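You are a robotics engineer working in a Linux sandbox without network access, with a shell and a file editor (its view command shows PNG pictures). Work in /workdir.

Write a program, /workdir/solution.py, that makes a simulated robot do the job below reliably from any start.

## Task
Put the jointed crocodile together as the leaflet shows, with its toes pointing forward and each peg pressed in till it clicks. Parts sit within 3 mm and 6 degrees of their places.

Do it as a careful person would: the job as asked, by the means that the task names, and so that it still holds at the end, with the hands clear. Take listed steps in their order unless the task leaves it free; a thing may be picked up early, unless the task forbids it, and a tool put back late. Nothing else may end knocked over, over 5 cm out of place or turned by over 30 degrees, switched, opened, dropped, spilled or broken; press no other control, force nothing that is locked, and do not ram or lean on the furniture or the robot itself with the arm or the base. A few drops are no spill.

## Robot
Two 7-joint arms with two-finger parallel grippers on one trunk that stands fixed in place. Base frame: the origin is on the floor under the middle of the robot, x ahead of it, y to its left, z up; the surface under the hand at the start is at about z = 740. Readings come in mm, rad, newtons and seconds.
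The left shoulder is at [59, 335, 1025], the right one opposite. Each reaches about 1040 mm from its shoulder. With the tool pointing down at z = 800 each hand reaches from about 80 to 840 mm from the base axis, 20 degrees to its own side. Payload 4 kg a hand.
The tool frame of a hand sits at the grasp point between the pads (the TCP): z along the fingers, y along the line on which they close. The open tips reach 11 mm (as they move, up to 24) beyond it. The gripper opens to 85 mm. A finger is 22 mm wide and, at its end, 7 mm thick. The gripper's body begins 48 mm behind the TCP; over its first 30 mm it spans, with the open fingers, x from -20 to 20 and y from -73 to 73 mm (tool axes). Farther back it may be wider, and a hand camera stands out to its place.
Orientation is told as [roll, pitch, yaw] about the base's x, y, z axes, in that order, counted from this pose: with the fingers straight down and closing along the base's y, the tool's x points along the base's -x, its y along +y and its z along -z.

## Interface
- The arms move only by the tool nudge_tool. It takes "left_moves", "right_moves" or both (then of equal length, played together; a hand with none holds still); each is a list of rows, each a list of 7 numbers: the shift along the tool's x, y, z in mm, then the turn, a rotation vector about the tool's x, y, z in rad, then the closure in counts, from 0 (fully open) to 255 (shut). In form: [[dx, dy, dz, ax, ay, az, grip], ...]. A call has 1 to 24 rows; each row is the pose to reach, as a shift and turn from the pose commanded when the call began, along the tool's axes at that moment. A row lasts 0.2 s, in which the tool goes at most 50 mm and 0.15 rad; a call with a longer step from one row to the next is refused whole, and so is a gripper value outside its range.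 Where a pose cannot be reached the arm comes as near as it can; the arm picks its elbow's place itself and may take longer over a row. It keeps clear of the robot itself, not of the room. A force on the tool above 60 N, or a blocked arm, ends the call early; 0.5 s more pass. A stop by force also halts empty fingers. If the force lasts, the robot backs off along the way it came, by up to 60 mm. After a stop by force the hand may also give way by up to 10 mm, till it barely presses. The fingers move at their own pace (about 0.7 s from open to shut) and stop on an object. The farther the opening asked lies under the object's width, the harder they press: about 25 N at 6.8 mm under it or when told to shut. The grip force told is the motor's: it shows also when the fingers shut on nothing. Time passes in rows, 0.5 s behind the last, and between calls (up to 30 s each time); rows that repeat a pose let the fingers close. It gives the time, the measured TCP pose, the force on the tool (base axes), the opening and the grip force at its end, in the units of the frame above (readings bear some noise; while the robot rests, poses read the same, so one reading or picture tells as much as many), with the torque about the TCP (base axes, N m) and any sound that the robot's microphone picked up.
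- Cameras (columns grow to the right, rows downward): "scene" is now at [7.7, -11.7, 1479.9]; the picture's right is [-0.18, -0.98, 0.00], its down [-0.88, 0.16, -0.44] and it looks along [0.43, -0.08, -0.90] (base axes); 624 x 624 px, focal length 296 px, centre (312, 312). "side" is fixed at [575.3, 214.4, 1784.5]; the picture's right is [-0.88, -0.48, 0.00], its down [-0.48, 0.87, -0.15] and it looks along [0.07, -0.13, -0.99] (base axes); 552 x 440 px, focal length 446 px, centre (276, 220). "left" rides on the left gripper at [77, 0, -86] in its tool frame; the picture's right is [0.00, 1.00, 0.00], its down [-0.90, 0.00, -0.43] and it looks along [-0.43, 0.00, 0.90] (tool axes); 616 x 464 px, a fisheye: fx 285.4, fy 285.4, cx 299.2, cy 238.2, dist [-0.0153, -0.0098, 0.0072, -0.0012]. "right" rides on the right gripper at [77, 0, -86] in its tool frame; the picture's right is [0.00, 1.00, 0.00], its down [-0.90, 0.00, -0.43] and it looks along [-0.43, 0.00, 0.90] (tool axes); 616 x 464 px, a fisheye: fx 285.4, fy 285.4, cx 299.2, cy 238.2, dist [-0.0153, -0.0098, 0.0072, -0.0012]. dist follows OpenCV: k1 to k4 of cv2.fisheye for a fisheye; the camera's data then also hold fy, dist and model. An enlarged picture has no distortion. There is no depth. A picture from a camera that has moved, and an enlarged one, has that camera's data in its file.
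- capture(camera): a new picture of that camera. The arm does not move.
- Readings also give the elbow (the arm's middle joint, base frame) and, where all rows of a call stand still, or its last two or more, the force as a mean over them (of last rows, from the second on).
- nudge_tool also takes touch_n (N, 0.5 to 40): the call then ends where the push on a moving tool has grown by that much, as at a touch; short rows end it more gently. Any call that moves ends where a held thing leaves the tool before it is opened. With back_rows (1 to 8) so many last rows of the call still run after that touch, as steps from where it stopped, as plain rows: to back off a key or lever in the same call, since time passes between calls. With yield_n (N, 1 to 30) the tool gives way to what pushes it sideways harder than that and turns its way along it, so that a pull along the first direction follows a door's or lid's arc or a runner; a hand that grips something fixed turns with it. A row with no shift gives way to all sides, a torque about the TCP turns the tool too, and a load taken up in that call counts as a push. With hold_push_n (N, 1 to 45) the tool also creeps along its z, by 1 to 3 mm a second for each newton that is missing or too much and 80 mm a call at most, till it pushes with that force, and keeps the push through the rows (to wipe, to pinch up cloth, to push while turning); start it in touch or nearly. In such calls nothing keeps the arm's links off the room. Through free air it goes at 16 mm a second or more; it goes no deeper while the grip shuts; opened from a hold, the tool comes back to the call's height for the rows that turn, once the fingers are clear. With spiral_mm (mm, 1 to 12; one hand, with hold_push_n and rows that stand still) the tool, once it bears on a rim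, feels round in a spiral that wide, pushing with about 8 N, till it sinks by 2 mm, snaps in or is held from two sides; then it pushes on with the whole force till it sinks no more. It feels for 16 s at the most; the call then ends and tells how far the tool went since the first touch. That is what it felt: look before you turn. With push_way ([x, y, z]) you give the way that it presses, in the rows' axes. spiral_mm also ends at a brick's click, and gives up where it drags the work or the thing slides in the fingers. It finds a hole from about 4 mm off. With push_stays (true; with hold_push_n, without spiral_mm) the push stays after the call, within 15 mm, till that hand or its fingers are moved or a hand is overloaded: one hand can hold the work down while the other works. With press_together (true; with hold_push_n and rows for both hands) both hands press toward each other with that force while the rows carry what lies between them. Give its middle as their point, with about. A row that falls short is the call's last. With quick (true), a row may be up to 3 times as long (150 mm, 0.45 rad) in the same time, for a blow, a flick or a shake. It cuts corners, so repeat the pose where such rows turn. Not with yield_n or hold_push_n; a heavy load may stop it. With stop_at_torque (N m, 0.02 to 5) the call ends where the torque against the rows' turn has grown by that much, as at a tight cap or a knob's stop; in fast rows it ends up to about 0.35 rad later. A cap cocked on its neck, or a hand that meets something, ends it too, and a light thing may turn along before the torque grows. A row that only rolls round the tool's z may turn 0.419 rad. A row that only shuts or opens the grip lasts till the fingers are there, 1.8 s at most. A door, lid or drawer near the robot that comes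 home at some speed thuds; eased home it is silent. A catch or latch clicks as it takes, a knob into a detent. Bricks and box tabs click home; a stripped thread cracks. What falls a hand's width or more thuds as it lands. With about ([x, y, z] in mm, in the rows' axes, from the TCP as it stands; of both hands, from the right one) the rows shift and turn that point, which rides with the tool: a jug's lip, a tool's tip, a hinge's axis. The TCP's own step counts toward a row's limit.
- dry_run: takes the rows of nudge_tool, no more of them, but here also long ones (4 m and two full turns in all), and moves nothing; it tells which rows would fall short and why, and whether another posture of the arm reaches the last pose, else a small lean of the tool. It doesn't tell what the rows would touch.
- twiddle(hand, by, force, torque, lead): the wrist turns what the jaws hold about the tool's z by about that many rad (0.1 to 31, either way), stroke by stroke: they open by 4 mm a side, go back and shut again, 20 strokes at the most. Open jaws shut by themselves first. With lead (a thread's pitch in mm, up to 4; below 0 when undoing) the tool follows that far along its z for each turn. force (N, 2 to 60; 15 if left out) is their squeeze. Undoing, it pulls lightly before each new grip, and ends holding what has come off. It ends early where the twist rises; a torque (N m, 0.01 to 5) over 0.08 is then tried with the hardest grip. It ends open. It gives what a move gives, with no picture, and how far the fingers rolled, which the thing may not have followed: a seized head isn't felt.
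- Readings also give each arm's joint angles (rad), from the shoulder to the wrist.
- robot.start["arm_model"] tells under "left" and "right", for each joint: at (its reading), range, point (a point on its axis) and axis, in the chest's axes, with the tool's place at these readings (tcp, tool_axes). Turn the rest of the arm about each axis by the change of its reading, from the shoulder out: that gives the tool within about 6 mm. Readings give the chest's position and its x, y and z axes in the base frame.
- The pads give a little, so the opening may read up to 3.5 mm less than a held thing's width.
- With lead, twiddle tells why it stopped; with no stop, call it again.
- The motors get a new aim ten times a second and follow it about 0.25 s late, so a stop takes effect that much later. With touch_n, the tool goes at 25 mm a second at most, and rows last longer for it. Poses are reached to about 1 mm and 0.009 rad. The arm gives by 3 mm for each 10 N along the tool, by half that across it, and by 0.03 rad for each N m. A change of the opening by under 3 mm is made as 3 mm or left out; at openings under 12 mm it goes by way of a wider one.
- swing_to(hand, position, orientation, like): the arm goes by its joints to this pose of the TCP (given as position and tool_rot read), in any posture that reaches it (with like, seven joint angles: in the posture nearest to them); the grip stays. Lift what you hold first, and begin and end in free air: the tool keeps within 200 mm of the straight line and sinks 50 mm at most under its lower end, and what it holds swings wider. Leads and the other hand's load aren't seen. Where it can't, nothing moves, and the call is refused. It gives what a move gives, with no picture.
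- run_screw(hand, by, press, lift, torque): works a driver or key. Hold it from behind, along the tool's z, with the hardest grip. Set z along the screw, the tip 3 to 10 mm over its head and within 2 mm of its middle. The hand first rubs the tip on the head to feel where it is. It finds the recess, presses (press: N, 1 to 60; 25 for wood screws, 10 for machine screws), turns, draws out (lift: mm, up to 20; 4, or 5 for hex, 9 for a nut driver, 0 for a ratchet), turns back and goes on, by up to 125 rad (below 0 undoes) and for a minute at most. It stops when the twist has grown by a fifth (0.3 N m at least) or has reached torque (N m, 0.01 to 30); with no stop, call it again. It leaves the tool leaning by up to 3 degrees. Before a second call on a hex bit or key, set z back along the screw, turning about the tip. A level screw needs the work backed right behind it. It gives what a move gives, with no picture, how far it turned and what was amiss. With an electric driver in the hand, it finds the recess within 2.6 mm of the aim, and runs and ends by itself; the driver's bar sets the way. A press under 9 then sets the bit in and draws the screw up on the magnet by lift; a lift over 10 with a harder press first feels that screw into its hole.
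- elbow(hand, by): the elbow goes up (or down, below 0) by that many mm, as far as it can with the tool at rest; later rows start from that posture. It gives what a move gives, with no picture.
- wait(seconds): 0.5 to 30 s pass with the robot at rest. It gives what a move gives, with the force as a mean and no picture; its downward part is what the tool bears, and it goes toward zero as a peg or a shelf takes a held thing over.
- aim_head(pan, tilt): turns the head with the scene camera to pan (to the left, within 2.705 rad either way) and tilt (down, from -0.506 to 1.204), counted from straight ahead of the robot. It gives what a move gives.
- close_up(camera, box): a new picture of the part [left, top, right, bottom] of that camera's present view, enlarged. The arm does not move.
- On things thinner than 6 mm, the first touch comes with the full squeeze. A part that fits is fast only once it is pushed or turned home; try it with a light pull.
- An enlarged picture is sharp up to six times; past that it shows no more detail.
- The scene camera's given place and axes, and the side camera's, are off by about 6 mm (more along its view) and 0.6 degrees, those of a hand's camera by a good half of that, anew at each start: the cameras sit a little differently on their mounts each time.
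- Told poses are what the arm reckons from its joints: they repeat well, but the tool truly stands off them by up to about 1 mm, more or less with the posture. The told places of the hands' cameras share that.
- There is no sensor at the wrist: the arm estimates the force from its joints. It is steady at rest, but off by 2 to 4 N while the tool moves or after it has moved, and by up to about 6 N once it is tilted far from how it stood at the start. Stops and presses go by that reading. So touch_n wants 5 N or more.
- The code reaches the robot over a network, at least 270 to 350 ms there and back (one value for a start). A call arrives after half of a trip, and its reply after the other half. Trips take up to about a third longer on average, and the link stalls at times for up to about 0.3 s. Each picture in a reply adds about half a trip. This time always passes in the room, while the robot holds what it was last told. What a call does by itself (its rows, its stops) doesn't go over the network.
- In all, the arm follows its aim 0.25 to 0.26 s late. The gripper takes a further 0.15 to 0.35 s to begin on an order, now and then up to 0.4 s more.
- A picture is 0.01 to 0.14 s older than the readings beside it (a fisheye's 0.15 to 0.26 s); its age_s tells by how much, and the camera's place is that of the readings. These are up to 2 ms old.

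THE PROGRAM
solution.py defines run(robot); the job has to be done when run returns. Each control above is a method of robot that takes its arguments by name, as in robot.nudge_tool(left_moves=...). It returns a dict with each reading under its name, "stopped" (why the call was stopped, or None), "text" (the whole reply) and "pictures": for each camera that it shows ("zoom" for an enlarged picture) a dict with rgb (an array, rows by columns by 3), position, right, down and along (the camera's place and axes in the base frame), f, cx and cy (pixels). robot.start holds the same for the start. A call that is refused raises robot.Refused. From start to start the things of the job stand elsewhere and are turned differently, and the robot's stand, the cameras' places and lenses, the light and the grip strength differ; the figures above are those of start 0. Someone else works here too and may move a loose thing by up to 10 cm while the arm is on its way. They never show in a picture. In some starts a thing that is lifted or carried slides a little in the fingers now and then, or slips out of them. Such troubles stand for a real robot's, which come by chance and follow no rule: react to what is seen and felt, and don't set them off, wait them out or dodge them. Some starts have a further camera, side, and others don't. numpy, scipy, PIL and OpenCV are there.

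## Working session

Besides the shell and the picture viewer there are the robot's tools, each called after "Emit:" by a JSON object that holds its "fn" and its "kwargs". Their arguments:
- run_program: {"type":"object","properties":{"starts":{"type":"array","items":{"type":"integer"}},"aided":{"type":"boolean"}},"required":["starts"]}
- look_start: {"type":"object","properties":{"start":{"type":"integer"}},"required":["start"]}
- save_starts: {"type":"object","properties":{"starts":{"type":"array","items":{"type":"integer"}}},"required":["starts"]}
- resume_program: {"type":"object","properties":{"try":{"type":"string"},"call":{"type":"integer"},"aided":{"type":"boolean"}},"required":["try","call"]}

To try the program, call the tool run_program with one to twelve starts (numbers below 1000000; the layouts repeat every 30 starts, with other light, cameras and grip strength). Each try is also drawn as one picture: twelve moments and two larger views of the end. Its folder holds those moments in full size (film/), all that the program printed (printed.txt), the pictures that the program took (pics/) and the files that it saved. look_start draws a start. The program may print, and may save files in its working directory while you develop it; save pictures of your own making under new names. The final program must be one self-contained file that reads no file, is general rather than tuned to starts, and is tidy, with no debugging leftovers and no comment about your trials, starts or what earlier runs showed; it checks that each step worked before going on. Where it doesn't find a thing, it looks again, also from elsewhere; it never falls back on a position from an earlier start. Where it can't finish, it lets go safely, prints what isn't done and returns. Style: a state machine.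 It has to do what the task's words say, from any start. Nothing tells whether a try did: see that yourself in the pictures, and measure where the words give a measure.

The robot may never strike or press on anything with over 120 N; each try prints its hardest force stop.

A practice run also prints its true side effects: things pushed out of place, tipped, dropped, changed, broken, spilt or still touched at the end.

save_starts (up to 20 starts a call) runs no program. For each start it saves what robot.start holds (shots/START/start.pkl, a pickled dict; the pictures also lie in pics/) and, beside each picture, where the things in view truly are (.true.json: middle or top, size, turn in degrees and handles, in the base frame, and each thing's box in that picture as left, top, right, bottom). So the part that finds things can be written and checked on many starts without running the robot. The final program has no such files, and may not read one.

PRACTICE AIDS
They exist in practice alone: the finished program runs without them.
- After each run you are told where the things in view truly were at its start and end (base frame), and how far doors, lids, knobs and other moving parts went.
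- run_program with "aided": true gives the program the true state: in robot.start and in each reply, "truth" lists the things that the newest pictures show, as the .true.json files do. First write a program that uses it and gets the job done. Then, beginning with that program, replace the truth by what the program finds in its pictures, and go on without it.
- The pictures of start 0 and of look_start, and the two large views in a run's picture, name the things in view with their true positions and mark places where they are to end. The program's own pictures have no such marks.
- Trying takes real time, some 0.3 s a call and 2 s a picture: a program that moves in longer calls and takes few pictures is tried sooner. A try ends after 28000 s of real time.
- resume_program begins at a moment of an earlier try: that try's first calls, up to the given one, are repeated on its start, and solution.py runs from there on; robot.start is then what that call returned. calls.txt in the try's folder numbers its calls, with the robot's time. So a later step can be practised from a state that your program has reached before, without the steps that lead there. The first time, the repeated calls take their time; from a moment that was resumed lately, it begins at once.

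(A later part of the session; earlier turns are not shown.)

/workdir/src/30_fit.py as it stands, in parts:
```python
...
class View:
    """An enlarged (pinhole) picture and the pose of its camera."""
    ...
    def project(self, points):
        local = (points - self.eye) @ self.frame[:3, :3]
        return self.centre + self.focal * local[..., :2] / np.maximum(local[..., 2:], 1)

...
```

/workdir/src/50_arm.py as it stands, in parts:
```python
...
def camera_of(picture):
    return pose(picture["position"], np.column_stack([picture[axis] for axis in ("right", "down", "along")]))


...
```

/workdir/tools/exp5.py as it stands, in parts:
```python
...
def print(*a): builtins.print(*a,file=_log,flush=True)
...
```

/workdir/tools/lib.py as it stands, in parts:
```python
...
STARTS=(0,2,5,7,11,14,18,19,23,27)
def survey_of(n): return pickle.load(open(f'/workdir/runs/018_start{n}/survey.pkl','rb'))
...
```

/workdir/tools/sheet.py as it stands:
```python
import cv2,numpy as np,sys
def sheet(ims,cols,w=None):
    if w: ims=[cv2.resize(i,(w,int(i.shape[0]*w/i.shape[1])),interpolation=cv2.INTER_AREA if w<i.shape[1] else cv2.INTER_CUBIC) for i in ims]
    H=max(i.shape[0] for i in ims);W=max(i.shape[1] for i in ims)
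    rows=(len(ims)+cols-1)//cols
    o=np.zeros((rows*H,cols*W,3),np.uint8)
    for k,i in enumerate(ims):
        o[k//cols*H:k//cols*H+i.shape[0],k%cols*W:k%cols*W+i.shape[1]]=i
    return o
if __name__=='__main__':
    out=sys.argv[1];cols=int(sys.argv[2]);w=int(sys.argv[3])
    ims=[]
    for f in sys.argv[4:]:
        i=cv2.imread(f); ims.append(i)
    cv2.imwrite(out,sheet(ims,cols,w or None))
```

```bash
cd /workdir; cat src/30_fit.py src/40_search.py
```

```text
# ---------------------------------------------------------------------------
# Measuring a known thing: its outline is laid on the edges in a picture
# ---------------------------------------------------------------------------


class View:
    """An enlarged (pinhole) picture and the pose of its camera."""

    def __init__(self, picture, frame, blockers=()):
        self.image = picture["rgb"].astype(np.float32)
        self.frame = frame
        self.eye = frame[:3, 3]
        self.focal = picture["f"]
        self.centre = np.array([picture["cx"], picture["cy"]]) - 0.5
        self.size = np.array(self.image.shape[1::-1])
        self.blockers = list(blockers)

    def project(self, points):
        local = (points - self.eye) @ self.frame[:3, :3]
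        return self.centre + self.focal * local[..., :2] / np.maximum(local[..., 2:], 1)

    def rays(self, pixels):
        local = (pixels - self.centre) / self.focal
        return unit(np.concatenate([local, np.ones_like(local[..., :1])], -1)) @ self.frame[:3, :3].T

    def meets(self, pixel, height):
        """Where a pixel's ray comes down to this height."""
        ray = self.rays(pixel)
        return self.eye + ray * (height - self.eye[2]) / min(ray[2], -0.05)

    def holds(self, pixels, margin=0):
        return ((pixels >= margin) & (pixels <= self.size - 1 - margin)).all(-1)

    def sample(self, pixels):
        return cv2.remap(self.image, pixels.astype(np.float32), None, cv2.INTER_LINEAR,
                         borderMode=cv2.BORDER_REPLICATE)

    def scale(self, point):
        """Pixels per mm at a point."""
        return self.focal / max((point - self.eye) @ self.frame[:3, 2], 1)

    def mask(self, things):
        result = np.zeros(self.image.shape[:2], np.uint8)
        for thing in things:
            fill(result, [self.project(apply(thing.frame, solid)) for solid in thing.shape.solids])
        return result > 0


def fill(image, clouds):
    """Paints the convex hull of each cloud of pixels."""
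    for cloud in clouds:
        hull = cv2.convexHull(np.clip(cloud * 16, -1e6, 1e6).round().astype(np.int32))
        cv2.fillConvexPoly(image, hull, 1, shift=4)


def rim(view, thing, solid, spacing):
    """Points along a solid's silhouette, with their outward normals in the picture."""
    pixels = view.project(apply(thing.frame, solid))
    first = cv2.convexHull(pixels.astype(np.float32), returnPoints=False)[:, 0]
    second = np.roll(first, -1)
    steps = pixels[second] - pixels[first]
    ends = np.cumsum(length(steps))
    marks = np.arange(spacing / 2, ends[-1], spacing)
    edge = np.searchsorted(ends, marks)
    share = ((ends[edge] - marks) / length(steps)[edge])[:, None]
    points = solid[first[edge]] * share + solid[second[edge]] * (1 - share)
    return points, unit(steps[edge])[:, ::-1] * [1, -1]


def nearest(view, things, pixels):
    """For each pixel, the depth and index of the first of these things on its ray."""
    rays = view.rays(pixels)
    depths = np.array([thing.depth(view.eye, rays) for thing in things] + [np.full(len(rays), 1e6)])
    return depths.min(0), depths.argmin(0)


TABLE, HOLE = -1, -2


def outline(view, thing, others):
    """The visible outline: its points on the thing, their normals in the picture,
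    and what lies beyond each (an index into others, TABLE or HOLE)."""
    scale = view.scale(thing.middle)
    spacing = max(3.0, scale * min(1.2, thing.shape.radius / 25))
    rims = [rim(view, thing, solid, spacing) for solid in thing.shape.solids]
    points, normals = (np.vstack(column) for column in zip(*rims))
    pixels = view.project(apply(thing.frame, points))
    keep = view.holds(pixels, 4)
    for gap in (0.1, 1.0):
        keep[keep] = np.isinf(thing.depth(view.eye, view.rays(pixels[keep] + normals[keep] * gap * scale)))
    points, normals, pixels = points[keep], normals[keep], pixels[keep]
    distance = length(apply(thing.frame, points) - view.eye)
    inner, _ = nearest(view, others, pixels - normals * scale)
    outer, beyond = nearest(view, others, pixels + normals * scale)
    _, hider = nearest(view, view.blockers, pixels + normals * scale)
    alike = np.array([other.shape.wood == thing.shape.wood for other in others] + [False])
    keep = (inner > distance - 1) & (outer > distance - 1) & ~alike[beyond] & (hider == len(view.blockers))
    found = [(points[keep], normals[keep], np.where(beyond == len(others), TABLE, beyond)[keep])]
    for x, y, z, radius in thing.shape.holes:
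        ring = circle(x, y, z, radius, 20)
        spots = apply(thing.frame, ring)
        pixels = view.project(spots)
        along = unit(np.roll(pixels, -1, 0) - np.roll(pixels, 1, 0))
        inward = along[:, ::-1] * [1, -1]
        inward *= np.sign(((pixels.mean(0) - pixels) * inward).sum(1))[:, None]
        front, _ = nearest(view, [thing] + others + view.blockers, pixels)
        keep = view.holds(pixels, 4) & (front > length(spots - view.eye) - 3)
        found.append((ring[keep], inward[keep], np.full(keep.sum(), HOLE)))
    return tuple(np.concatenate(column) for column in zip(*found))


def median_colour(pixels):
    pixels = pixels.reshape(-1, 3)
    return np.median(pixels, 0) if len(pixels) else np.zeros(3)


def contrast(inside, outside):
    """Colour weights that tell two colours apart whatever their shading; the step comes to 1."""
    spread = 64 * np.eye(3) + 0.03 * (np.outer(inside, inside) + np.outer(outside, outside))
    weights = np.linalg.solve(spread, inside - outside)
    return weights / max(weights @ (inside - outside), 0.3)


class Edges:
    """Where a thing's outline is seen: for each of its points, a plane through the camera."""

    def __init__(self, view, thing, others, reach):
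        points, normals, beyond = outline(view, thing, others)
        self.view = view
        self.tolerance = max(reach / 4, 0.5 / view.scale(thing.middle))
        self.expected = len(points)
        self.points, self.planes = points, np.zeros((0, 3))
        if not len(points):
            return
        scale = view.scale(thing.middle)
        pixels = view.project(apply(thing.frame, points))
        span = int(np.ceil(reach * scale)) + 1
        offsets = np.arange(-span - 4, span + 5)
        along = normals[:, ::-1] * [1, -1]
        lines = pixels[:, None] + normals[:, None] * offsets[:, None]
        profiles = np.mean([view.sample(lines + along[:, None] * side) for side in (-2, -1, 0, 1, 2)], 0)
        inside = median_colour(view.image[view.mask([thing]) & ~view.mask(view.blockers)])
        signal = np.zeros(profiles.shape[:2], np.float32)
        for kind in np.unique(beyond):
            rows = beyond == kind
            if kind == HOLE:
                weights = inside / (0.7 * inside @ inside + 1)
            else:
                weights = contrast(inside, median_colour(profiles[rows, -3:]))
            signal[rows] = profiles[rows] @ weights
        drop = cv2.filter2D(signal, -1, np.array([[0.1, 0.3, 0.35, 0, -0.35, -0.3, -0.1]], np.float32))
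        drop, offsets = drop[:, 3:-3], offsets[3:-3]
        peak = (drop[:, 1:-1] >= drop[:, :-2]) & (drop[:, 1:-1] > drop[:, 2:])
        merit = peak * drop[:, 1:-1] / (1 + 0.7 * (offsets[1:-1] / span) ** 2)
        rows, best = np.arange(len(drop)), merit.argmax(1) + 1
        before, top, after = (drop[rows, best + step] for step in (-1, 0, 1))
        shift = offsets[best] + 0.5 * (before - after) / np.minimum(before - 2 * top + after, -1e-6)
        seen = merit.max(1) > 0.1
        spots = (pixels + normals * shift[:, None])[seen]
        self.points = points[seen]
        planes = unit(np.cross(view.rays(spots + along[seen]), view.rays(spots)))
        self.planes = planes @ view.frame[:3, :3]

    def misses(self, frame, camera=None):
        """How far (mm) each point lies off its plane, with the thing at this pose."""
        camera = self.view.frame if camera is None else camera
        return (apply(inverse(camera) @ frame, self.points) * self.planes).sum(1)

    def strain(self, frame, camera=None):
        """The misses, weighted so that stray edges count for little."""
        misses = self.misses(frame, camera) / self.tolerance
        return np.sign(misses) * np.sqrt(np.log1p(misses ** 2) * 40 / max(len(misses), 40))

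    def support(self, frame, camera=None):
        """The share of the expected outline that is seen in its place."""
        return (np.abs(self.misses(frame, camera)) < 2.5 * self.tolerance).sum() / max(self.expected, 20)


ON_TABLE = np.array([10, 10, 0.1, 0.001, 0.001, 0.3])
IN_HAND = np.array([1.5, 1.5, 0.5, 0.03, 0.03, 0.05])


def refine(view, thing, others, slack, reaches=(3, 1.5, 0.8)):
    """The thing at the pose that fits the picture, and the support for it. The slack
    tells how far it may well be from its given pose, as a step of Thing.moved."""
    step, found = np.zeros(6), thing
    for reach in reaches:
        edges = Edges(view, found, others, reach)
        step = least_squares(lambda trial: np.r_[edges.strain(thing.moved(trial * slack).frame), trial], step,
                             max_nfev=15).x
        found = thing.moved(step * slack)
    return found, edges.support(found.frame)


def hand_eye(sightings, thing):
    """The correction of a hand camera's pose that makes these Edges of one thing
    agree, and the least support that any of them then has."""
    slack = np.r_[4, 4, 4, 0.01, 0.01, 0.01, ON_TABLE]

    def state(trial):
        step = trial * slack
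        return pose(step[:3], step[3:6]), thing.moved(step[6:]).frame

    def plain(trial):
        fix, frame = state(trial)
        return np.concatenate([edges.misses(frame, edges.view.frame @ fix) for edges in sightings] + [trial])

    def robust(trial):
        fix, frame = state(trial)
        return np.concatenate([edges.strain(frame, edges.view.frame @ fix) for edges in sightings] + [trial])

    fix, frame = state(least_squares(robust, least_squares(plain, np.zeros(12)).x).x)
    return fix, min(edges.support(frame, edges.view.frame @ fix) for edges in sightings)


# ---------------------------------------------------------------------------
# Finding things by their colour and silhouette
# ---------------------------------------------------------------------------

# Mean and spread of each surface's tint (see tints), and how its three numbers go together.
SURFACES = {
    "table": ((0.0, 0.0, 0.0), (0.03, 0.03, 0.35), (0.0, 0.2, 0.0)),
    "worn": ((0.08, -0.02, 0.2), (0.035, 0.03, 0.3), (-0.2, 0.2, 0.0)),
    "other": ((0.13, -0.23, 0.4), (0.045, 0.07, 0.9), (0.3, 0.0, 0.0)),
    "tan": ((0.22, 0.02, 0.6), (0.055, 0.075, 0.42), (0.8, -0.4, -0.4)),
    "dark": ((0.37, -0.03, -0.35), (0.075, 0.07, 0.35), (0.6, 0.0, 0.0)),
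    "red": ((0.57, 0.08, -0.08), (0.065, 0.07, 0.35), (0.75, 0.0, 0.0)),
    "orange": ((0.57, 0.31, 0.22), (0.09, 0.08, 0.35), (0.5, -0.3, 0.0)),
}


def tints(view):
    """For each pixel: redness, yellowness and brightness, as log ratios to the green table top."""
    red, green, blue = np.log(cv2.GaussianBlur(view.image, (0, 0), 1.2) + 8).transpose(2, 0, 1)
    tint = np.dstack([red - green, green - blue, green])
    greenness = green - (red + blue) / 2
    painted = (greenness > 0.085) & (greenness < 0.26) & (green < 5.3) & ~view.mask(view.blockers)
    return tint - median_colour(tint[painted][::5])


def surfaces(view):
    """For each kind of surface, a map of the chance that a pixel shows it."""
    tint, odds = tints(view), {}
    for name, (mean, spread, (first, second, third)) in SURFACES.items():
        together = np.array([[1, first, second], [first, 1, third], [second, third, 1]])
        root = np.linalg.cholesky(together * np.outer(spread, spread))
        distance = np.square((tint - np.float32(mean)) @ np.linalg.inv(root).T.astype(np.float32)).sum(2)
        odds[name] = (1 + distance / 8) ** -5.5 / np.float32(np.prod(np.diag(root)))
    odds["table"] += odds.pop("worn")
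    odds["other"] += 4
    glaring = (view.image[..., 0] > 240) & (tint[..., 0] < 0.25) & (tint[..., 1] < 0.15)
    odds["tan"][glaring] += 1e4
    total = sum(odds.values())
    return {name: value / total for name, value in odds.items()}


def lying(kind, spot, yaw, table):
    """A part that rests on the table with its middle over this spot."""
    shape = SHAPES[kind]
    if kind == "peg":
        return Thing(kind, flat(*spot[:2], table + PEG_RADIUS, yaw) @ pose(turn=(0, np.pi / 2, 0)) @ pose(-shape.middle))
    return Thing(kind, flat(*spot[:2], table, yaw) @ pose(-shape.middle * (1, 1, 0)))


def stencil(view, thing, centre, zoom, size):
    """The thing's silhouette and a band round it, on a square about this pixel."""
    inside = np.zeros(size, np.uint8)
    middle = (np.array(size[::-1]) - 1) / 2
    fill(inside, [(view.project(apply(thing.frame, solid)) - centre) * zoom + middle for solid in thing.shape.solids])
    return inside.astype(np.float32), (cv2.dilate(inside, np.ones((7, 7))) - inside).astype(np.float32)


class Patch:
    """The surroundings of a blob of one wood, at one pixel to the mm."""

    def __init__(self, view, shares, wood, centre, spot, radius):
        self.view, self.centre, self.spot = view, centre, spot
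        self.zoom = 1 / view.scale(spot)
        self.size = (2 * int(radius) + 1,) * 2
        warp = np.c_[self.zoom * np.eye(2), int(radius) - self.zoom * centre]
        hidden = view.mask(view.blockers)
        self.own, self.unfit = (cv2.warpAffine(np.where(hidden, 0.4, share).astype(np.float32), warp, self.size,
                                               borderValue=0.4)
                                for share in (shares[wood], shares[wood] + 0.5 * shares["other"]))

    def match(self, thing):
        """The best likeness as the thing slides over the table, and the thing there."""
        size = (2 * int(thing.shape.radius * 1.2 + 5) + 1,) * 2
        inside, band = stencil(self.view, thing, self.centre, self.zoom, size)
        likeness = (cv2.matchTemplate(self.own, inside / inside.sum(), cv2.TM_CCORR)
                    - cv2.matchTemplate(self.unfit, band / band.sum(), cv2.TM_CCORR))
        _, best, _, corner = cv2.minMaxLoc(likeness)
        pixel = self.centre + (np.array(corner) - (self.size[0] - size[0]) / 2) / self.zoom
        return best, thing.at(pose(self.view.meets(pixel, self.spot[2]) - self.spot) @ thing.frame)

    def likeness(self, thing):
        inside, band = stencil(self.view, thing, self.centre, self.zoom, self.size)
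        return (self.own * inside).sum() / max(inside.sum(), 1) - (self.unfit * band).sum() / max(band.sum(), 1)

    def best(self, kinds, table):
        """The part that explains the blob best, and its score."""
        guesses = [self.match(lying(kind, self.spot, yaw, table))
                   for kind in kinds for yaw in np.arange(0, 2 * np.pi, np.pi / 15)]
        tried, scored = [], [(0, None)]
        for likeness, guess in sorted(guesses, key=lambda pair: -pair[0]):
            if likeness < 0.25 or len(tried) == 3:
                break
            if not any(old.kind == guess.kind and length(turn_of(inverse(old.frame) @ guess.frame)) < 0.7
                       for old in tried):
                tried.append(guess)
                found, support = refine(self.view, guess, [], ON_TABLE, (4, 2, 1))
                scored.append(((self.likeness(found) + support) / 2, found))
        return max(scored, key=lambda pair: pair[0])


def search(view, kinds, table, wanted):
    """Pairs of a score and a part of these kinds, for all that lie at wanted spots."""
    shares, found = surfaces(view), []
    for wood in {SHAPES[kind].wood for kind in kinds}:
        alike = [kind for kind in kinds if SHAPES[kind].wood == wood]
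        radius = max(SHAPES[kind].radius for kind in alike)
        blobs = cv2.morphologyEx(np.uint8((shares[wood] > 0.5) & ~view.mask(view.blockers)), cv2.MORPH_OPEN,
                                 np.ones((3, 3)))
        _, _, boxes, centres = cv2.connectedComponentsWithStats(blobs)
        for (_, _, width, height, area), centre in zip(boxes[1:], centres[1:]):
            spot = view.meets(centre, table + 10)
            scale = view.scale(spot)
            if wanted(spot) and 0.2 < area / (scale * radius) ** 2 < 6:
                patch = Patch(view, shares, wood, centre, spot, 1.2 * radius + 12 + 0.4 * max(width, height) / scale)
                score, thing = patch.best(alike, table)
                if score > 0.5:
                    found.append((score, thing))
    return found
```

```bash
cd /workdir; cat src/50_arm.py; cat tools/exp4.py; cat tools/dev.py tools/lib.py tools/build.sh
```

```text
# ---------------------------------------------------------------------------
# The robot
# ---------------------------------------------------------------------------

DOWN = pose(turn=np.diag([-1.0, 1.0, -1.0]))
FULL_GAP = 85.2
WRIST_TO_TCP = 309.5
LEAST_TURN = np.radians(0.5)


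class Hitch(Exception):
    """A step that didn't work."""


def hand(position, heading, lean=(0, 0, 0)):
    """The tool's pose: pointing down with this heading, then leaned by this rotation vector."""
    return pose(position, lean) @ flat(0, 0, 0, heading) @ DOWN


def lean_of(frame):
    axis = np.cross(-UP, frame[:3, 2])
    return unit(axis) * np.arctan2(length(axis), -frame[2, 2])


def heading_of(frame):
    return yaw_of(pose(turn=-lean_of(frame)) @ frame @ DOWN)


def camera_of(picture):
    return pose(picture["position"], np.column_stack([picture[axis] for axis in ("right", "down", "along")]))


class Rig:
    """The robot with its latest readings."""

    def __init__(self, robot):
        self.robot = robot
        self.readings = robot.start

    def do(self, control, **arguments):
        try:
            reply = getattr(self.robot, control)(**arguments)
        except self.robot.Refused as refusal:
            raise Hitch(f"{control} was refused: {refusal}") from None
        if "left_position" in reply:
            self.readings = reply
        return reply

    def close_up(self, camera, lens, frame, point, radius):
        """An enlarged picture of a ball, from the camera with this lens and pose."""
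        local = apply(inverse(frame), point)
        off_axis = np.arctan2(length(local[:2]), local[2])
        angles = off_axis + np.array([-1, 1]) * np.arctan2(radius, length(local))
        near, far = lens["f"] * (angles if lens.get("model") == "fisheye" else np.tan(np.minimum(angles, 1.3)))
        size = np.array(lens["rgb"].shape[1::-1])
        side = int(np.clip(far - near, size[0] / 7, 0.8 * size.min()))
        centre = np.array([lens["cx"], lens["cy"]]) + (near + far) / 2 * unit(local[:2])
        corner = np.clip(centre - side / 2, 0, size - side).astype(int)
        return self.do("close_up", camera=camera, box=[*corner.tolist(), *(corner + side).tolist()])["pictures"]["zoom"]


class Arm:
    """One arm with its gripper and camera."""

    def __init__(self, rig, side):
        self.rig = rig
        self.side = side
        self.sign = 1 if side == "left" else -1
        self.shoulder = np.array(rig.readings["chest position"]) + (59, 335 * self.sign, 0)
        self.lens = rig.readings["pictures"][side]
        self.mount = inverse(self.frame) @ camera_of(self.lens)
        self.closure = 0
        self.table = None
        self.load = None

    def reading(self, name):
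        return np.array(self.rig.readings[f"{self.side}_{name}"], float)

    @property
    def frame(self):
        return pose(self.reading("position"), Rotation.from_euler("xyz", self.reading("tool_rot")).as_matrix()) @ DOWN

    @property
    def gap(self):
        return float(self.reading("finger_gap"))

    def stretch(self, frame):
        """From the shoulder to the wrist, with the tool at this pose."""
        return apply(frame, (0, 0, -WRIST_TO_TCP)) - self.shoulder

    def bearing(self, frame):
        x, y, _ = self.stretch(frame)
        return np.arctan2(y, x)

    def roll(self, frame):
        """About what the last joint would stand at, counted from the middle of its range."""
        return wrap(heading_of(frame) - self.bearing(frame) - np.pi)

    def route(self, start, roll, end, pace):
        """Row by row from one pose to another, turning the way that the wrist's range allows."""
        swing = wrap(heading_of(end) - heading_of(start))
        rough = self.roll(end) + self.bearing(end) - roll - self.bearing(start)
        swing += 2 * np.pi * round((rough - swing) / (2 * np.pi))
        shift, lean = end[:3, 3] - start[:3, 3], lean_of(end) - lean_of(start)
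        count = int(max(length(shift) / pace, np.hypot(swing, length(lean)) / 0.13)) + 1
        return [hand(start[:3, 3] + share * shift, heading_of(start) + share * swing, lean_of(start) + share * lean)
                for share in np.arange(1, count + 1) / count]

    def rows(self, frames):
        back = inverse(self.frame)
        return [[*step[:3, 3].tolist(), *turn_of(step).tolist(), self.closure] for step in back @ np.array(frames)]

    def play(self, frames, **options):
        reply = self.rig.do("nudge_tool", **{f"{self.side}_moves": self.rows(frames)}, **options)
        if "out of reach" in reply["text"]:
            raise Hitch(f"the {self.side} arm fell short")
        return reply

    def whole_steps(self, target):
        """The pose nearest to the target that the motors' steps of 1 mm and half a degree give."""
        now = self.frame
        turn = np.round(turn_of(target @ inverse(now)) / LEAST_TURN) * LEAST_TURN
        return pose(now[:3, 3] + np.round(target[:3, 3] - now[:3, 3]), pose(turn=turn)[:3, :3] @ now[:3, :3])

    def move(self, *targets, pace=40):
        start, roll, frames = self.frame, -self.sign * self.reading("joint angles")[6], []
        for target in targets:
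            frames += self.route(start, roll, self.whole_steps(target), pace)
            start, roll = target, self.roll(target)
        for first in range(0, len(frames), 22):
            stopped = self.play(frames[first:first + 22])["stopped"]
            if stopped:
                raise Hitch(f"the {self.side} arm was {stopped}")

    def settle(self, target):
        """Moves to a pose and takes up what is left of the way."""
        for _ in range(3):
            if np.allclose(self.whole_steps(target), self.frame, atol=1e-4):
                break
            self.move(target, pace=15)

    def shift(self, way, pace=15):
        self.move(pose(way) @ self.frame, pace=pace)

    def feel(self, way, force=6):
        """Moves slowly by this shift. Tells whether it touched something before the end."""
        count = min(int(length(way) / 1.5) + 1, 22)
        frames = [pose(np.multiply(way, (row + 1) / count)) @ self.frame for row in range(count)]
        stopped = self.play(frames, touch_n=force)["stopped"]
        if stopped and "as much as was asked" not in stopped:
            raise Hitch(f"the {self.side} arm was {stopped}")
        return bool(stopped)

    def set_gap(self, gap):
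        self.closure = int(np.clip(round((FULL_GAP - gap) * 3), 0, 255))
        self.play([self.frame])

    def look(self, point, radius):
        camera = self.frame @ self.mount
        picture = self.rig.close_up(self.side, self.lens, camera, point, radius)
        return View(picture, camera, [gripper(self.frame, self.gap)])

    def park(self):
        """Up and aside, out of the scene camera's view of the table."""
        rest = hand((320, 400 * self.sign, 1000), np.pi + 0.24 * self.sign)
        above = self.frame
        above[2, 3] = max(above[2, 3], 900)
        self.move(above, rest)


def lying(t): return np.r_[10,10,.1,.001,.001,.3]
def locate(arm,thing,others=(),wide=False,name=''):
    view=arm.look(thing.middle,thing.shape.radius+15)
    found,s=refine(view,thing,list(others),ON_TABLE,(8,5,3,1.5,.8) if wide else (3,1.5,.8))
    overlay(view,[found,*others],f'{name} {s:.2f}')
    return found,s,view
def calibrate(arm,thing,spot):
    arm.set_gap(0); h=arm.bearing(hand((*spot,780),0))+np.pi
    arm.move(hand((*spot,880),h),hand((*spot,780),h)); arm.feel((0,0,-30)); arm.table=arm.frame[2,3]-24; arm.shift((0,0,80),40); arm.set_gap(85)
    print(arm.side,'table',arm.table)
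    thing=thing.at(pose((0,0,arm.table-thing.frame[2,3]))@thing.frame); S=[]
    for turn,off,z in((-1.6,(20,0),80),(-.8,(50,50),170),(0,(40,-40),80),(.8,(60,0),170),(1.6,(30,30),90)):
        H=hand((*thing.middle[:2],arm.table+z),arm.bearing(hand(thing.middle,0))+np.pi+turn)
        arm.move(H@pose((-off[0],-off[1],0)))
        found,s,view=locate(arm,thing,wide=True,name='cal')
        found,s=refine(view,found,[],np.array([3,3,5,.02,.02,.1]))
        S.append(Edges(view,found,[],.8))
    fix,s=hand_eye(S,thing); arm.mount=arm.mount@fix; print('fix',show(fix),s)
GRASP={'chest':(28,0,0,55.8,5),'hip':(22,0,0,55.8,5),'right leg':(-1.5,35.5,np.radians(-20.6)+np.pi/2,39,2),'left leg':(-1.5,-35.5,np.radians(20.6)-np.pi/2,39,2)}
def grasp_of(kind):
    x,y,h,w,c=GRASP[kind]; return hand((x,y,c+tip_reach(w)),h),w
def rise(arm,z):
    F=arm.frame; F[2,3]=max(F[2,3],z); return F
def pick(arm,thing,G,w):
    thing=thing.at(pose((0,0,arm.table-740))@thing.frame)
    arm.move(rise(arm,830),pose((0,0,50))@thing.frame@G); arm.set_gap(w+16)
    thing,s,_=locate(arm,thing,wide=True,name='pick'); print('pick',thing.kind,show(thing.frame),round(s,2))
    T=thing.frame@G; arm.settle(pose((0,0,30))@T); print(' touched',arm.feel((0,0,T[2,3]-arm.frame[2,3])))
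    arm.set_gap(max(w-12,0)); t2,s,_=locate(arm,thing,name='held'); print(' gap',arm.gap,'moved',show(inverse(thing.frame)@t2.frame),round(s,2))
    arm.load=t2.at(inverse(arm.frame)@t2.frame); arm.shift((0,0,45),15)
def held(arm): return arm.load.at(arm.frame@arm.load.frame)
def both(arm,base,rest,point,radius):
    view=arm.look(point,radius); h=held(arm)
    h2,s1=refine(view,h,[base,*rest],IN_HAND); b2,s2=refine(view,base,[h2,*rest],ON_TABLE)
    overlay(view,[h2,b2,*rest],f'both {s1:.2f} {s2:.2f}'); print('  slid',show(inverse(h.frame)@h2.frame),'base moved',show(inverse(base.frame)@b2.frame),round(s1,2),round(s2,2))
    arm.load=h2.at(inverse(arm.frame)@h2.frame); return b2
def run(robot):
    rig=Rig(robot); L,R=[Arm(rig,s) for s in('left','right')]
    T=true_things(robot.start['truth']); by=lambda k:[t for t in T if t.kind==k]
    R.park(); L.park()
    calibrate(R,by('chest')[0],(480,20)); R.park()
    calibrate(L,by('hip')[0],(480,20))
    
    head=by('head')[0]; head=head.at(pose((0,0,L.table-740))@head.frame)
    G,w=grasp_of('chest'); pick(L,by('chest')[0],G,w)
    goal=lambda dx,dz: head.frame@pose((dx,0,dz))@inverse(L.load.frame)
    L.move(goal(25,45),pace=30); head=both(L,head,[],apply(head.frame,(0,0,10)),85)
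    L.settle(goal(16,6)); head=both(L,head,[],apply(head.frame,(0,0,10)),70)
    L.settle(goal(16,4)); print('table',L.feel((0,0,-8)),show(inverse(head.frame)@held(L).frame)); L.shift((0,0,1))
    head=both(L,head,[],apply(head.frame,(0,0,10)),70)
    way=(goal(-.3,0)[:3,3]-L.frame[:3,3])*[1,1,0]; print('slide',L.feel(way),show(inverse(head.frame)@held(L).frame))
    head=both(L,head,[],apply(head.frame,(0,0,10)),70); print(show(inverse(head.frame)@held(L).frame))
    L.shift((0,0,-1)); chest=held(L); L.set_gap(w+12); L.shift((0,0,45))
    chest,s,v=locate(L,chest,[head]); head,s2,v=locate(L,head,[chest]); print('joined',show(inverse(head.frame)@chest.frame),s,s2)
    print('head',show(head.frame),'chest',show(chest.frame))
    L.park()
    def say(n,r): print(n,r['stopped'],[l for l in r['text'].split('\n') if not l.startswith(('t:','left_','right_','chest','head pan'))])
    peg=by('peg')[1]
    axis=peg.frame[:3,2]; G=inverse(peg.frame)@hand(apply(peg.frame,(0,0,-14))+UP*(tip_reach(6)-4.5),np.arctan2(axis[1],axis[0])+np.pi)
    pick(R,peg,G,6)
    def giver_pose(arm,where):
        H=hand((0,0,0),np.pi/2*arm.sign,(-np.pi/4*arm.sign,0,0)); return pose(where-apply(H,arm.load.frame[:3,3]))@H
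    where=np.array([520,0,795.]); GP=giver_pose(R,where)
    R.move(hand(GP[:3,3],heading_of(GP)),GP,pace=30); print(R.reading('joint angles'))
    v=R.look(held(R).middle,40); h,s=refine(v,held(R),[],IN_HAND); overlay(v,[h],'giver'); print('slid',show(inverse(held(R).frame)@h.frame),s)
    z=-h.frame[:3,2]; x=unit(np.array([1,0,0])-z*z[0]); RP=pose(apply(h.frame,(0,0,1.5+tip_reach(13))),np.c_[x,np.cross(z,x),z])
    L.set_gap(27); pre=RP@pose((0,0,-35))
    L.move(hand(pre[:3,3]+(0,120,60),heading_of(pre)),pose((0,60,30))@pre,pre); L.settle(pre); print(L.reading('joint angles'))
    overlay(L.look(h.middle,60),[h],'recv'); 
    print('approach',L.feel(RP[:3,3]-L.frame[:3,3]),show(inverse(RP)@L.frame))
    overlay(R.look(h.middle,60),[h],'giver2'); overlay(L.look(h.middle,40),[h],'recv2')
    L.set_gap(0); print('gaps',L.gap,R.gap,L.reading('contact_force'),R.reading('contact_force')); R.set_gap(20); print('gaps',L.gap,R.gap)
    L.load=h.at(inverse(L.frame)@h.frame); R.load=None
    R.move(R.frame@pose((0,0,-25)),pace=15); R.move(pose((0,-100,40))@R.frame); R.park()
    PEG=np.array([1.5,1.5,1.5,.04,.04,.001])
    def over(z,heading): 
        H=hand((0,0,0),heading); H=pose(turn=np.cross(apply(H,L.load.frame[:3,2]),UP))@H
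        return pose(apply(chest.frame,(0,0,LUG_TOP+z))-apply(H@L.load.frame,(0,0,-PEG_SHAFT)))@H
    heading=yaw_of(chest.frame)+np.pi/2*-1
    chest=chest.at(pose((0,0,L.table-chest.frame[2,3]))@chest.frame)
    L.move(hand(L.frame[:3,3]+(0,0,30),heading_of(L.frame)),over(25,heading),pace=30)
    for z in(25,3,3):
        L.settle(over(z,heading)); v=L.look(apply(chest.frame,(0,0,25)),60); h,s=refine(v,held(L),[chest,head],PEG); print('peg in hand',show(inverse(L.frame)@h.frame@pose(turn=(0,0,0)))[:3],(inverse(L.frame)@h.frame)[:3,2],round(s,2))
        L.load=h.at(inverse(L.frame)@h.frame); chest,s,=refine(v,chest,[head,h],ON_TABLE); overlay(v,[h,chest,head],'peg')
        print(' tip',apply(inverse(chest.frame)@h.frame,(0,0,-PEG_SHAFT)),round(s,2))
    for k in range(3):
        r=L.play([pose((0,0,-1.5*(i+1)))@L.frame for i in range(20)],touch_n=(6,15,30)[k]); say('down',r); print(' depth',LUG_TOP-apply(inverse(chest.frame)@held(L).frame,(0,0,-PEG_SHAFT))[2],L.reading('contact_force'))
        overlay(L.look(apply(chest.frame,(0,0,25)),40),[held(L),chest,head],'in')
        if 'click' in r['text']: break
    L.set_gap(25); L.shift((0,0,30)); overlay(L.look(apply(chest.frame,(0,0,25)),40),[chest,head],'out')
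    # leg
    L.set_gap(60); leg=by('left leg')[0]; G,w=grasp_of('left leg'); pick(L,leg,G,w); print('load',show(L.load.frame),show(inverse(G)))
    goal=lambda dz: chest.frame@pose((30,-19,dz))@inverse(L.load.frame)
    L.move(goal(45),pace=30)
    for dz in(45,24,16,16):
        L.settle(goal(dz)); chest=both(L,chest,[head],apply(chest.frame,(25,-25,15)),65); print(' leg at',show(inverse(chest.frame@pose((30,-19,0)))@held(L).frame))
    r=L.play([pose((0,0,-1*(i+1)))@L.frame for i in range(20)],touch_n=6); say('down',r); print(' leg at',show(inverse(chest.frame@pose((30,-19,0)))@held(L).frame))
    chest=both(L,chest,[head],apply(chest.frame,(25,-25,15)),65); leg=held(L)
    L.set_gap(w+8); L.shift((0,0,40)); L.set_gap(85); overlay(L.look(apply(chest.frame,(25,-25,15)),70),[chest,head,leg],'end')
    print(list(rig.readings))
    # tolerance of the leg
    def measure(name):
        nonlocal chest,head
        v=L.look(apply(chest.frame,(0,0,15)),100); chest,s=refine(v,chest,[head],ON_TABLE,(6,3,1.5,.8)); head,s2=refine(v,head,[chest],ON_TABLE,(6,3,1.5,.8)); overlay(v,[chest,head],name)
        print(name,'chest',show(chest.frame)[[0,1,5]],'rel',show(inverse(head.frame)@chest.frame)[[0,1,5]],round(s,2),round(s2,2))
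    for off in((1,0,0),(-1.5,0,0),(0,1,0),(0,-1,0),(0,-1.7,0),(0,1.7,0),(0,0,4)):
        measure('before'); leg=leg.at(chest.frame@pose((30,-19,0))); leg=leg.at(pose((0,0,740-L.table))@leg.frame)
        L.set_gap(w+10); L.settle(pose((0,0,25))@leg.frame@G); leg,s,_=locate(L,leg,[chest]); L.settle(leg.frame@G); L.set_gap(25); L.load=leg.at(inverse(L.frame)@leg.frame)
        L.shift((0,0,25),5); chest=both(L,chest,[head],apply(chest.frame,(25,-25,15)),65)
        L.settle(chest.frame@flat(30+off[0],-19+off[1],24,np.radians(off[2]))@inverse(L.load.frame)); a=show(inverse(chest.frame@pose((30,-19,0)))@held(L).frame)
        L.feel((0,0,-28)); b=show(inverse(chest.frame@pose((30,-19,0)))@held(L).frame); print('OFFSET',off,a[[0,1,5]],'height',b[2])
        if b[2]>3:
            L.shift((0,0,24-b[2])); chest=both(L,chest,[head],apply(chest.frame,(25,-25,15)),65); L.settle(goal(24)); L.feel((0,0,-28))
        L.set_gap(w+10); L.shift((0,0,40)); L.set_gap(85)
    L.set_gap(0); measure('a'); P=L.frame
    L.move(hand(apply(head.frame,(-80,35,70)),heading_of(P)),hand(apply(head.frame,(-80,35,28)),heading_of(P))); L.move(hand(apply(head.frame,(-80,18,28)),heading_of(P)),pace=3)
    L.shift((0,0,50)); L.move(P); L.set_gap(85); measure('pushed')
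# ---- dev helpers
import pickle
np.set_printoptions(precision=2,suppress=True,linewidth=200)
KINDS={'crocodile head':'head','chest piece':'chest','hip piece':'hip','upper tail piece':'upper tail','tail tip':'tail tip','right leg':'right leg','left leg':'left leg','hinge peg':'peg'}
def true_things(truth):
    out=[]
    for t in truth:
        k=KINDS.get(t['name'])
        if not k: continue
        if k=='peg': F=pose(t['centre'])@flat(0,0,.5,np.radians(t['yaw']))@pose(turn=(0,-np.pi/2,0))@pose(-SHAPES[k].middle)
        else:
            F=flat(*t['centre'][:2],740,np.radians(t['yaw']))@pose(-SHAPES[k].middle*[1,1,0])
        out.append(Thing(k,F))
    return out
_n=[0]
def overlay(view,things,name=''):
    im=view.image.astype(np.uint8)[...,::-1].copy()
    for t in things:
        pts,_,_=outline(view,t,[o for o in things if o is not t])
        for u in view.project(apply(t.frame,pts)): cv2.circle(im,tuple((u*16).round().astype(int)),14,(255,255,0),-1,cv2.LINE_AA,4)
    cv2.putText(im,name,(5,20),0,.6,(0,255,255),2)
    _n[0]+=1; cv2.imwrite(f'ov{_n[0]:03d}.jpg',im); return im
def show(F): return np.r_[F[:3,3],np.degrees(turn_of(F))].round(2)
import sys,glob,json,pickle,time,os
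sys.path.insert(0,'/workdir/tools')
from sheet import sheet
for f in sorted(glob.glob('/workdir/src/*.py'))+['/workdir/tools/dev.py']: exec(compile(open(f).read(),f,'exec'))
STARTS=(0,2,5,7,11,14,18,19,23,27)
def survey_of(n): return pickle.load(open(f'/workdir/runs/018_start{n}/survey.pkl','rb'))
def truth_of(n):
    seen=[]
    for f in sorted(glob.glob(f'/workdir/shots/{n%30}/pics/*.true.json')):
        for t in json.load(open(f))['things']:
            if not any(t['name']==s['name'] and t['centre']==s['centre'] for s in seen): seen.append(t)
    return true_things(seen)
def draw(view,things,name='',gamma=1):
    im=(255*(view.image/255)**gamma).astype(np.uint8)[...,::-1].copy()
    for t in things:
        pts,_,_=outline(view,t,[o for o in things if o is not t])
        for u in view.project(apply(t.frame,pts)): cv2.circle(im,tuple((u*16).round().astype(int)),12,(255,255,0),-1,cv2.LINE_AA,4)
    cv2.putText(im,name,(5,20),0,.6,(0,255,255),2); return im
#!/bin/bash
# build.sh [tail.py ...]: sources (+ dev tails) -> solution.py
cd /workdir
cat src/*.py "$@" > solution.py
python3 -m py_compile solution.py && wc -l solution.py
```

View /workdir/start0/pics/000_scene.png

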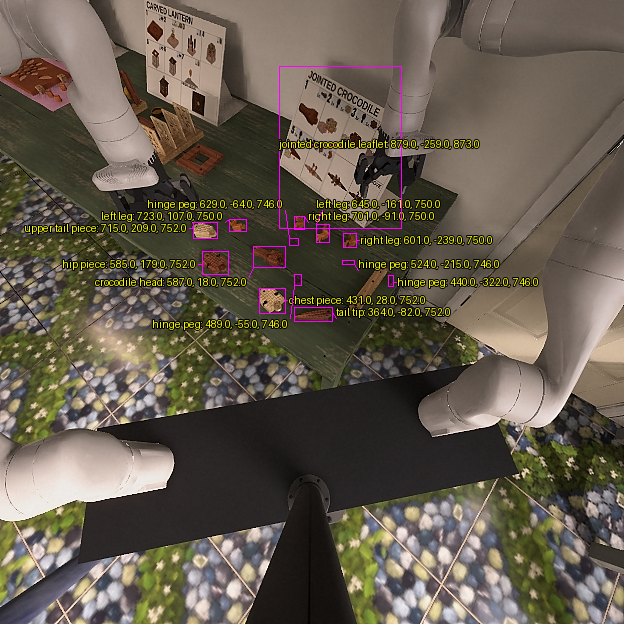

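```bash
cd /workdir; cat tools/exp3.py tools/t3.py tools/t4.py tools/t5.py tools/lay.py; ls runs; python3 - <<'E'
import json,glob
for f in sorted(glob.glob('/workdir/shots/0/pics/*scene*.true.json')):
    d=json.load(open(f)); 
    for t in d['things']: print({k:v for k,v in t.items() if k!='box'})
    print([k for k in d])
E
```

```text
import pickle
def run(robot):
    rig=Rig(robot); arms=[Arm(rig,s) for s in('left','right')]
    for a in arms: a.park()
    rig.do('aim_head',pan=0,tilt=0.95)
    lens=rig.do('capture',camera='scene')['pictures']['scene']
    out=[lens,rig.close_up('scene',lens,camera_of(lens),(600,0,740),560)]
    for x in(370,620,870):
        for y in(-360,-120,120,360):
            out.append(rig.close_up('scene',lens,camera_of(lens),(x,y,740),185))
    pickle.dump(out,open('survey.pkl','wb'))
exec(open('/workdir/tools/lib.py').read())
C=[(x,y) for x in(370,620,870) for y in(-360,-120,120,360)]
for n in STARTS:
    S=survey_of(n); T=truth_of(n); t0=time.time(); F=[]
    for p,c in zip(S[2:],C):
        F+=search(View(p,camera_of(p)),list(SHAPES),740,lambda s:np.abs(s[:2]-c).max()<135)
    out=[];used=set();low=1
    for t in T:
        m=[(s,f,i) for i,(s,f) in enumerate(F) if length(f.middle-t.middle)<35]
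        used|={i for _,_,i in m}
        if not m: out.append(('MISS',t.kind,t.middle[:2].round())); continue
        s,f,_=max(m,key=lambda a:a[0]); low=min(low,s)
        e=np.degrees(np.arccos(np.clip(f.frame[:3,2 if t.kind=='peg' else 0]@t.frame[:3,2 if t.kind=='peg' else 0],-1,1)))
        if f.kind!=t.kind or e>5: out.append(('BAD',t.kind,f.kind,round(e),round(float(s),2)))
    print(n,f'{time.time()-t0:.1f}s low {low:.2f}',out,'extra',[(f.kind,f.middle[:2].round(),round(float(s),2)) for i,(s,f) in enumerate(F) if i not in used])
exec(open('/workdir/tools/lib.py').read())
def paint(view):
    s=surfaces(view); col={'table':(0,120,0),'tan':(180,230,255),'dark':(255,0,200),'red':(0,0,255),'orange':(0,160,255),'other':(90,90,90)}
    return sum(s[k][...,None]*np.array(c) for k,c in col.items()).astype(np.uint8)
if __name__=='__main__':
    ims=[]
    for n,i in((5,12),(11,4),(5,1),(11,1)):
        p=survey_of(n)[i]; v=View(p,camera_of(p)); ims+=[p['rgb'][...,::-1],paint(v)]
    cv2.imwrite('view/a.png',sheet(ims,4,440))
exec(open('/workdir/tools/lib.py').read())
import orb
print([k for k in dir(orb) if not k.startswith('_')][:20]); M=pickle.load(open('data/model.pkl','rb')); print([k for k in M if k.endswith('_F')])
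import json,glob,pickle,sys
for s in range(30):
    T={}
    for f in glob.glob(f'shots/{s}/pics/*.true.json'):
        for t in json.load(open(f))['things']:
            T[(t['name'],tuple(t['centre']))]=t
    d=pickle.load(open(f'shots/{s}/start.pkl','rb'))
    print('==',s,list(d['pictures']),d['left_position'],d['right_position'],d['head pan, tilt'])
    for k,t in sorted(T.items()):
        print('   ',t['name'],t['centre'],t['size'],t['yaw'],t['tilt'],{a:b for a,b in t.items() if a not in('name','centre','size','yaw','tilt','box')})
002_start1
004_start25
005_start25
006_start25
007_start25
008_start25
009_start25
010_start25
011_start25
012_start0
013_start25
014_start25
015_start25
016_start25
017_start25
018_start0
018_start11
018_start14
018_start18
018_start19
018_start2
018_start23
018_start27
018_start5
018_start7
{'name': 'crocodile head', 'centre': [587.0, 18.0, 752.0], 'size': [107.0, 46.0, 24.0], 'yaw': -126.0, 'tilt': 0, 'foot_top_z': [740.0, 764.0]}
{'name': 'chest piece', 'centre': [431.0, 28.0, 752.0], 'size': [77.0, 56.0, 24.0], 'yaw': -146.0, 'tilt': 0, 'foot_top_z': [740.0, 764.0]}
{'name': 'hip piece', 'centre': [585.0, 179.0, 752.0], 'size': [77.0, 56.0, 24.0], 'yaw': -136.0, 'tilt': 0, 'foot_top_z': [740.0, 764.0]}
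{'name': 'upper tail piece', 'centre': [715.0, 209.0, 752.0], 'size': [71.0, 48.0, 24.0], 'yaw': -113.0, 'tilt': 0, 'foot_top_z': [740.0, 764.0]}
{'name': 'tail tip', 'centre': [364.0, -82.0, 752.0], 'size': [104.0, 33.0, 24.0], 'yaw': 86.0, 'tilt': 0, 'foot_top_z': [740.0, 764.0]}
{'name': 'right leg', 'centre': [701.0, -91.0, 750.0], 'size': [37.0, 62.0, 20.0], 'yaw': -126.0, 'tilt': 0, 'foot_top_z': [740.0, 761.0]}
{'name': 'left leg', 'centre': [645.0, -161.0, 750.0], 'size': [37.0, 62.0, 20.0], 'yaw': -112.0, 'tilt': 0, 'foot_top_z': [740.0, 761.0]}
{'name': 'right leg', 'centre': [601.0, -239.0, 750.0], 'size': [37.0, 62.0, 20.0], 'yaw': -144.0, 'tilt': 0, 'foot_top_z': [740.0, 761.0]}
{'name': 'left leg', 'centre': [723.0, 107.0, 750.0], 'size': [37.0, 62.0, 20.0], 'yaw': 150.0, 'tilt': 0, 'foot_top_z': [740.0, 761.0]}
{'name': 'hinge peg', 'centre': [489.0, -55.0, 746.0], 'size': [13.0, 13.0, 35.0], 'yaw': 11.0, 'tilt': 90, 'foot_top_z': [740.0, 753.0]}
{'name': 'hinge peg', 'centre': [524.0, -215.0, 746.0], 'size': [13.0, 13.0, 35.0], 'yaw': -107.0, 'tilt': 90, 'foot_top_z': [740.0, 753.0]}
{'name': 'hinge peg', 'centre': [629.0, -64.0, 746.0], 'size': [13.0, 13.0, 35.0], 'yaw': 117.0, 'tilt': 90, 'foot_top_z': [740.0, 753.0]}
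{'name': 'hinge peg', 'centre': [440.0, -322.0, 746.0], 'size': [13.0, 13.0, 35.0], 'yaw': -6.0, 'tilt': 90, 'foot_top_z': [740.0, 753.0]}
{'name': 'jointed crocodile leaflet', 'centre': [879.0, -259.0, 873.0], 'size': [420.0, 193.0, 265.0], 'yaw': -146.0, 'tilt': 0, 'foot_top_z': [740.0, 1005.0]}
['time_s', 'things']
```

```bash
cd /workdir; cat > tools/t6.py <<'E'
exec(open('/workdir/tools/t4.py').read().split("if __name__")[0])
def topdown(view,img,z=740,step=2.5):
    xs=np.arange(1200,100,-step); ys=np.arange(650,-650,-step)
    P=np.dstack([*np.meshgrid(xs,ys,indexing='ij'),np.full((len(xs),len(ys)),z)])
    return cv2.remap(img,view.project(P).astype(np.float32),None,cv2.INTER_LINEAR)
ims=[]
for n in STARTS:
    p=survey_of(n)[1]; v=View(p,camera_of(p)); im=topdown(v,(255*(p['rgb']/255)**.7).astype(np.uint8)[...,::-1].copy()); cv2.putText(im,str(n),(5,20),0,.7,(0,255,255),2); ims.append(im)
cv2.imwrite('view/a.png',sheet(ims,4,490))
E
python3 tools/t6.py
```

```text
(no output)
```

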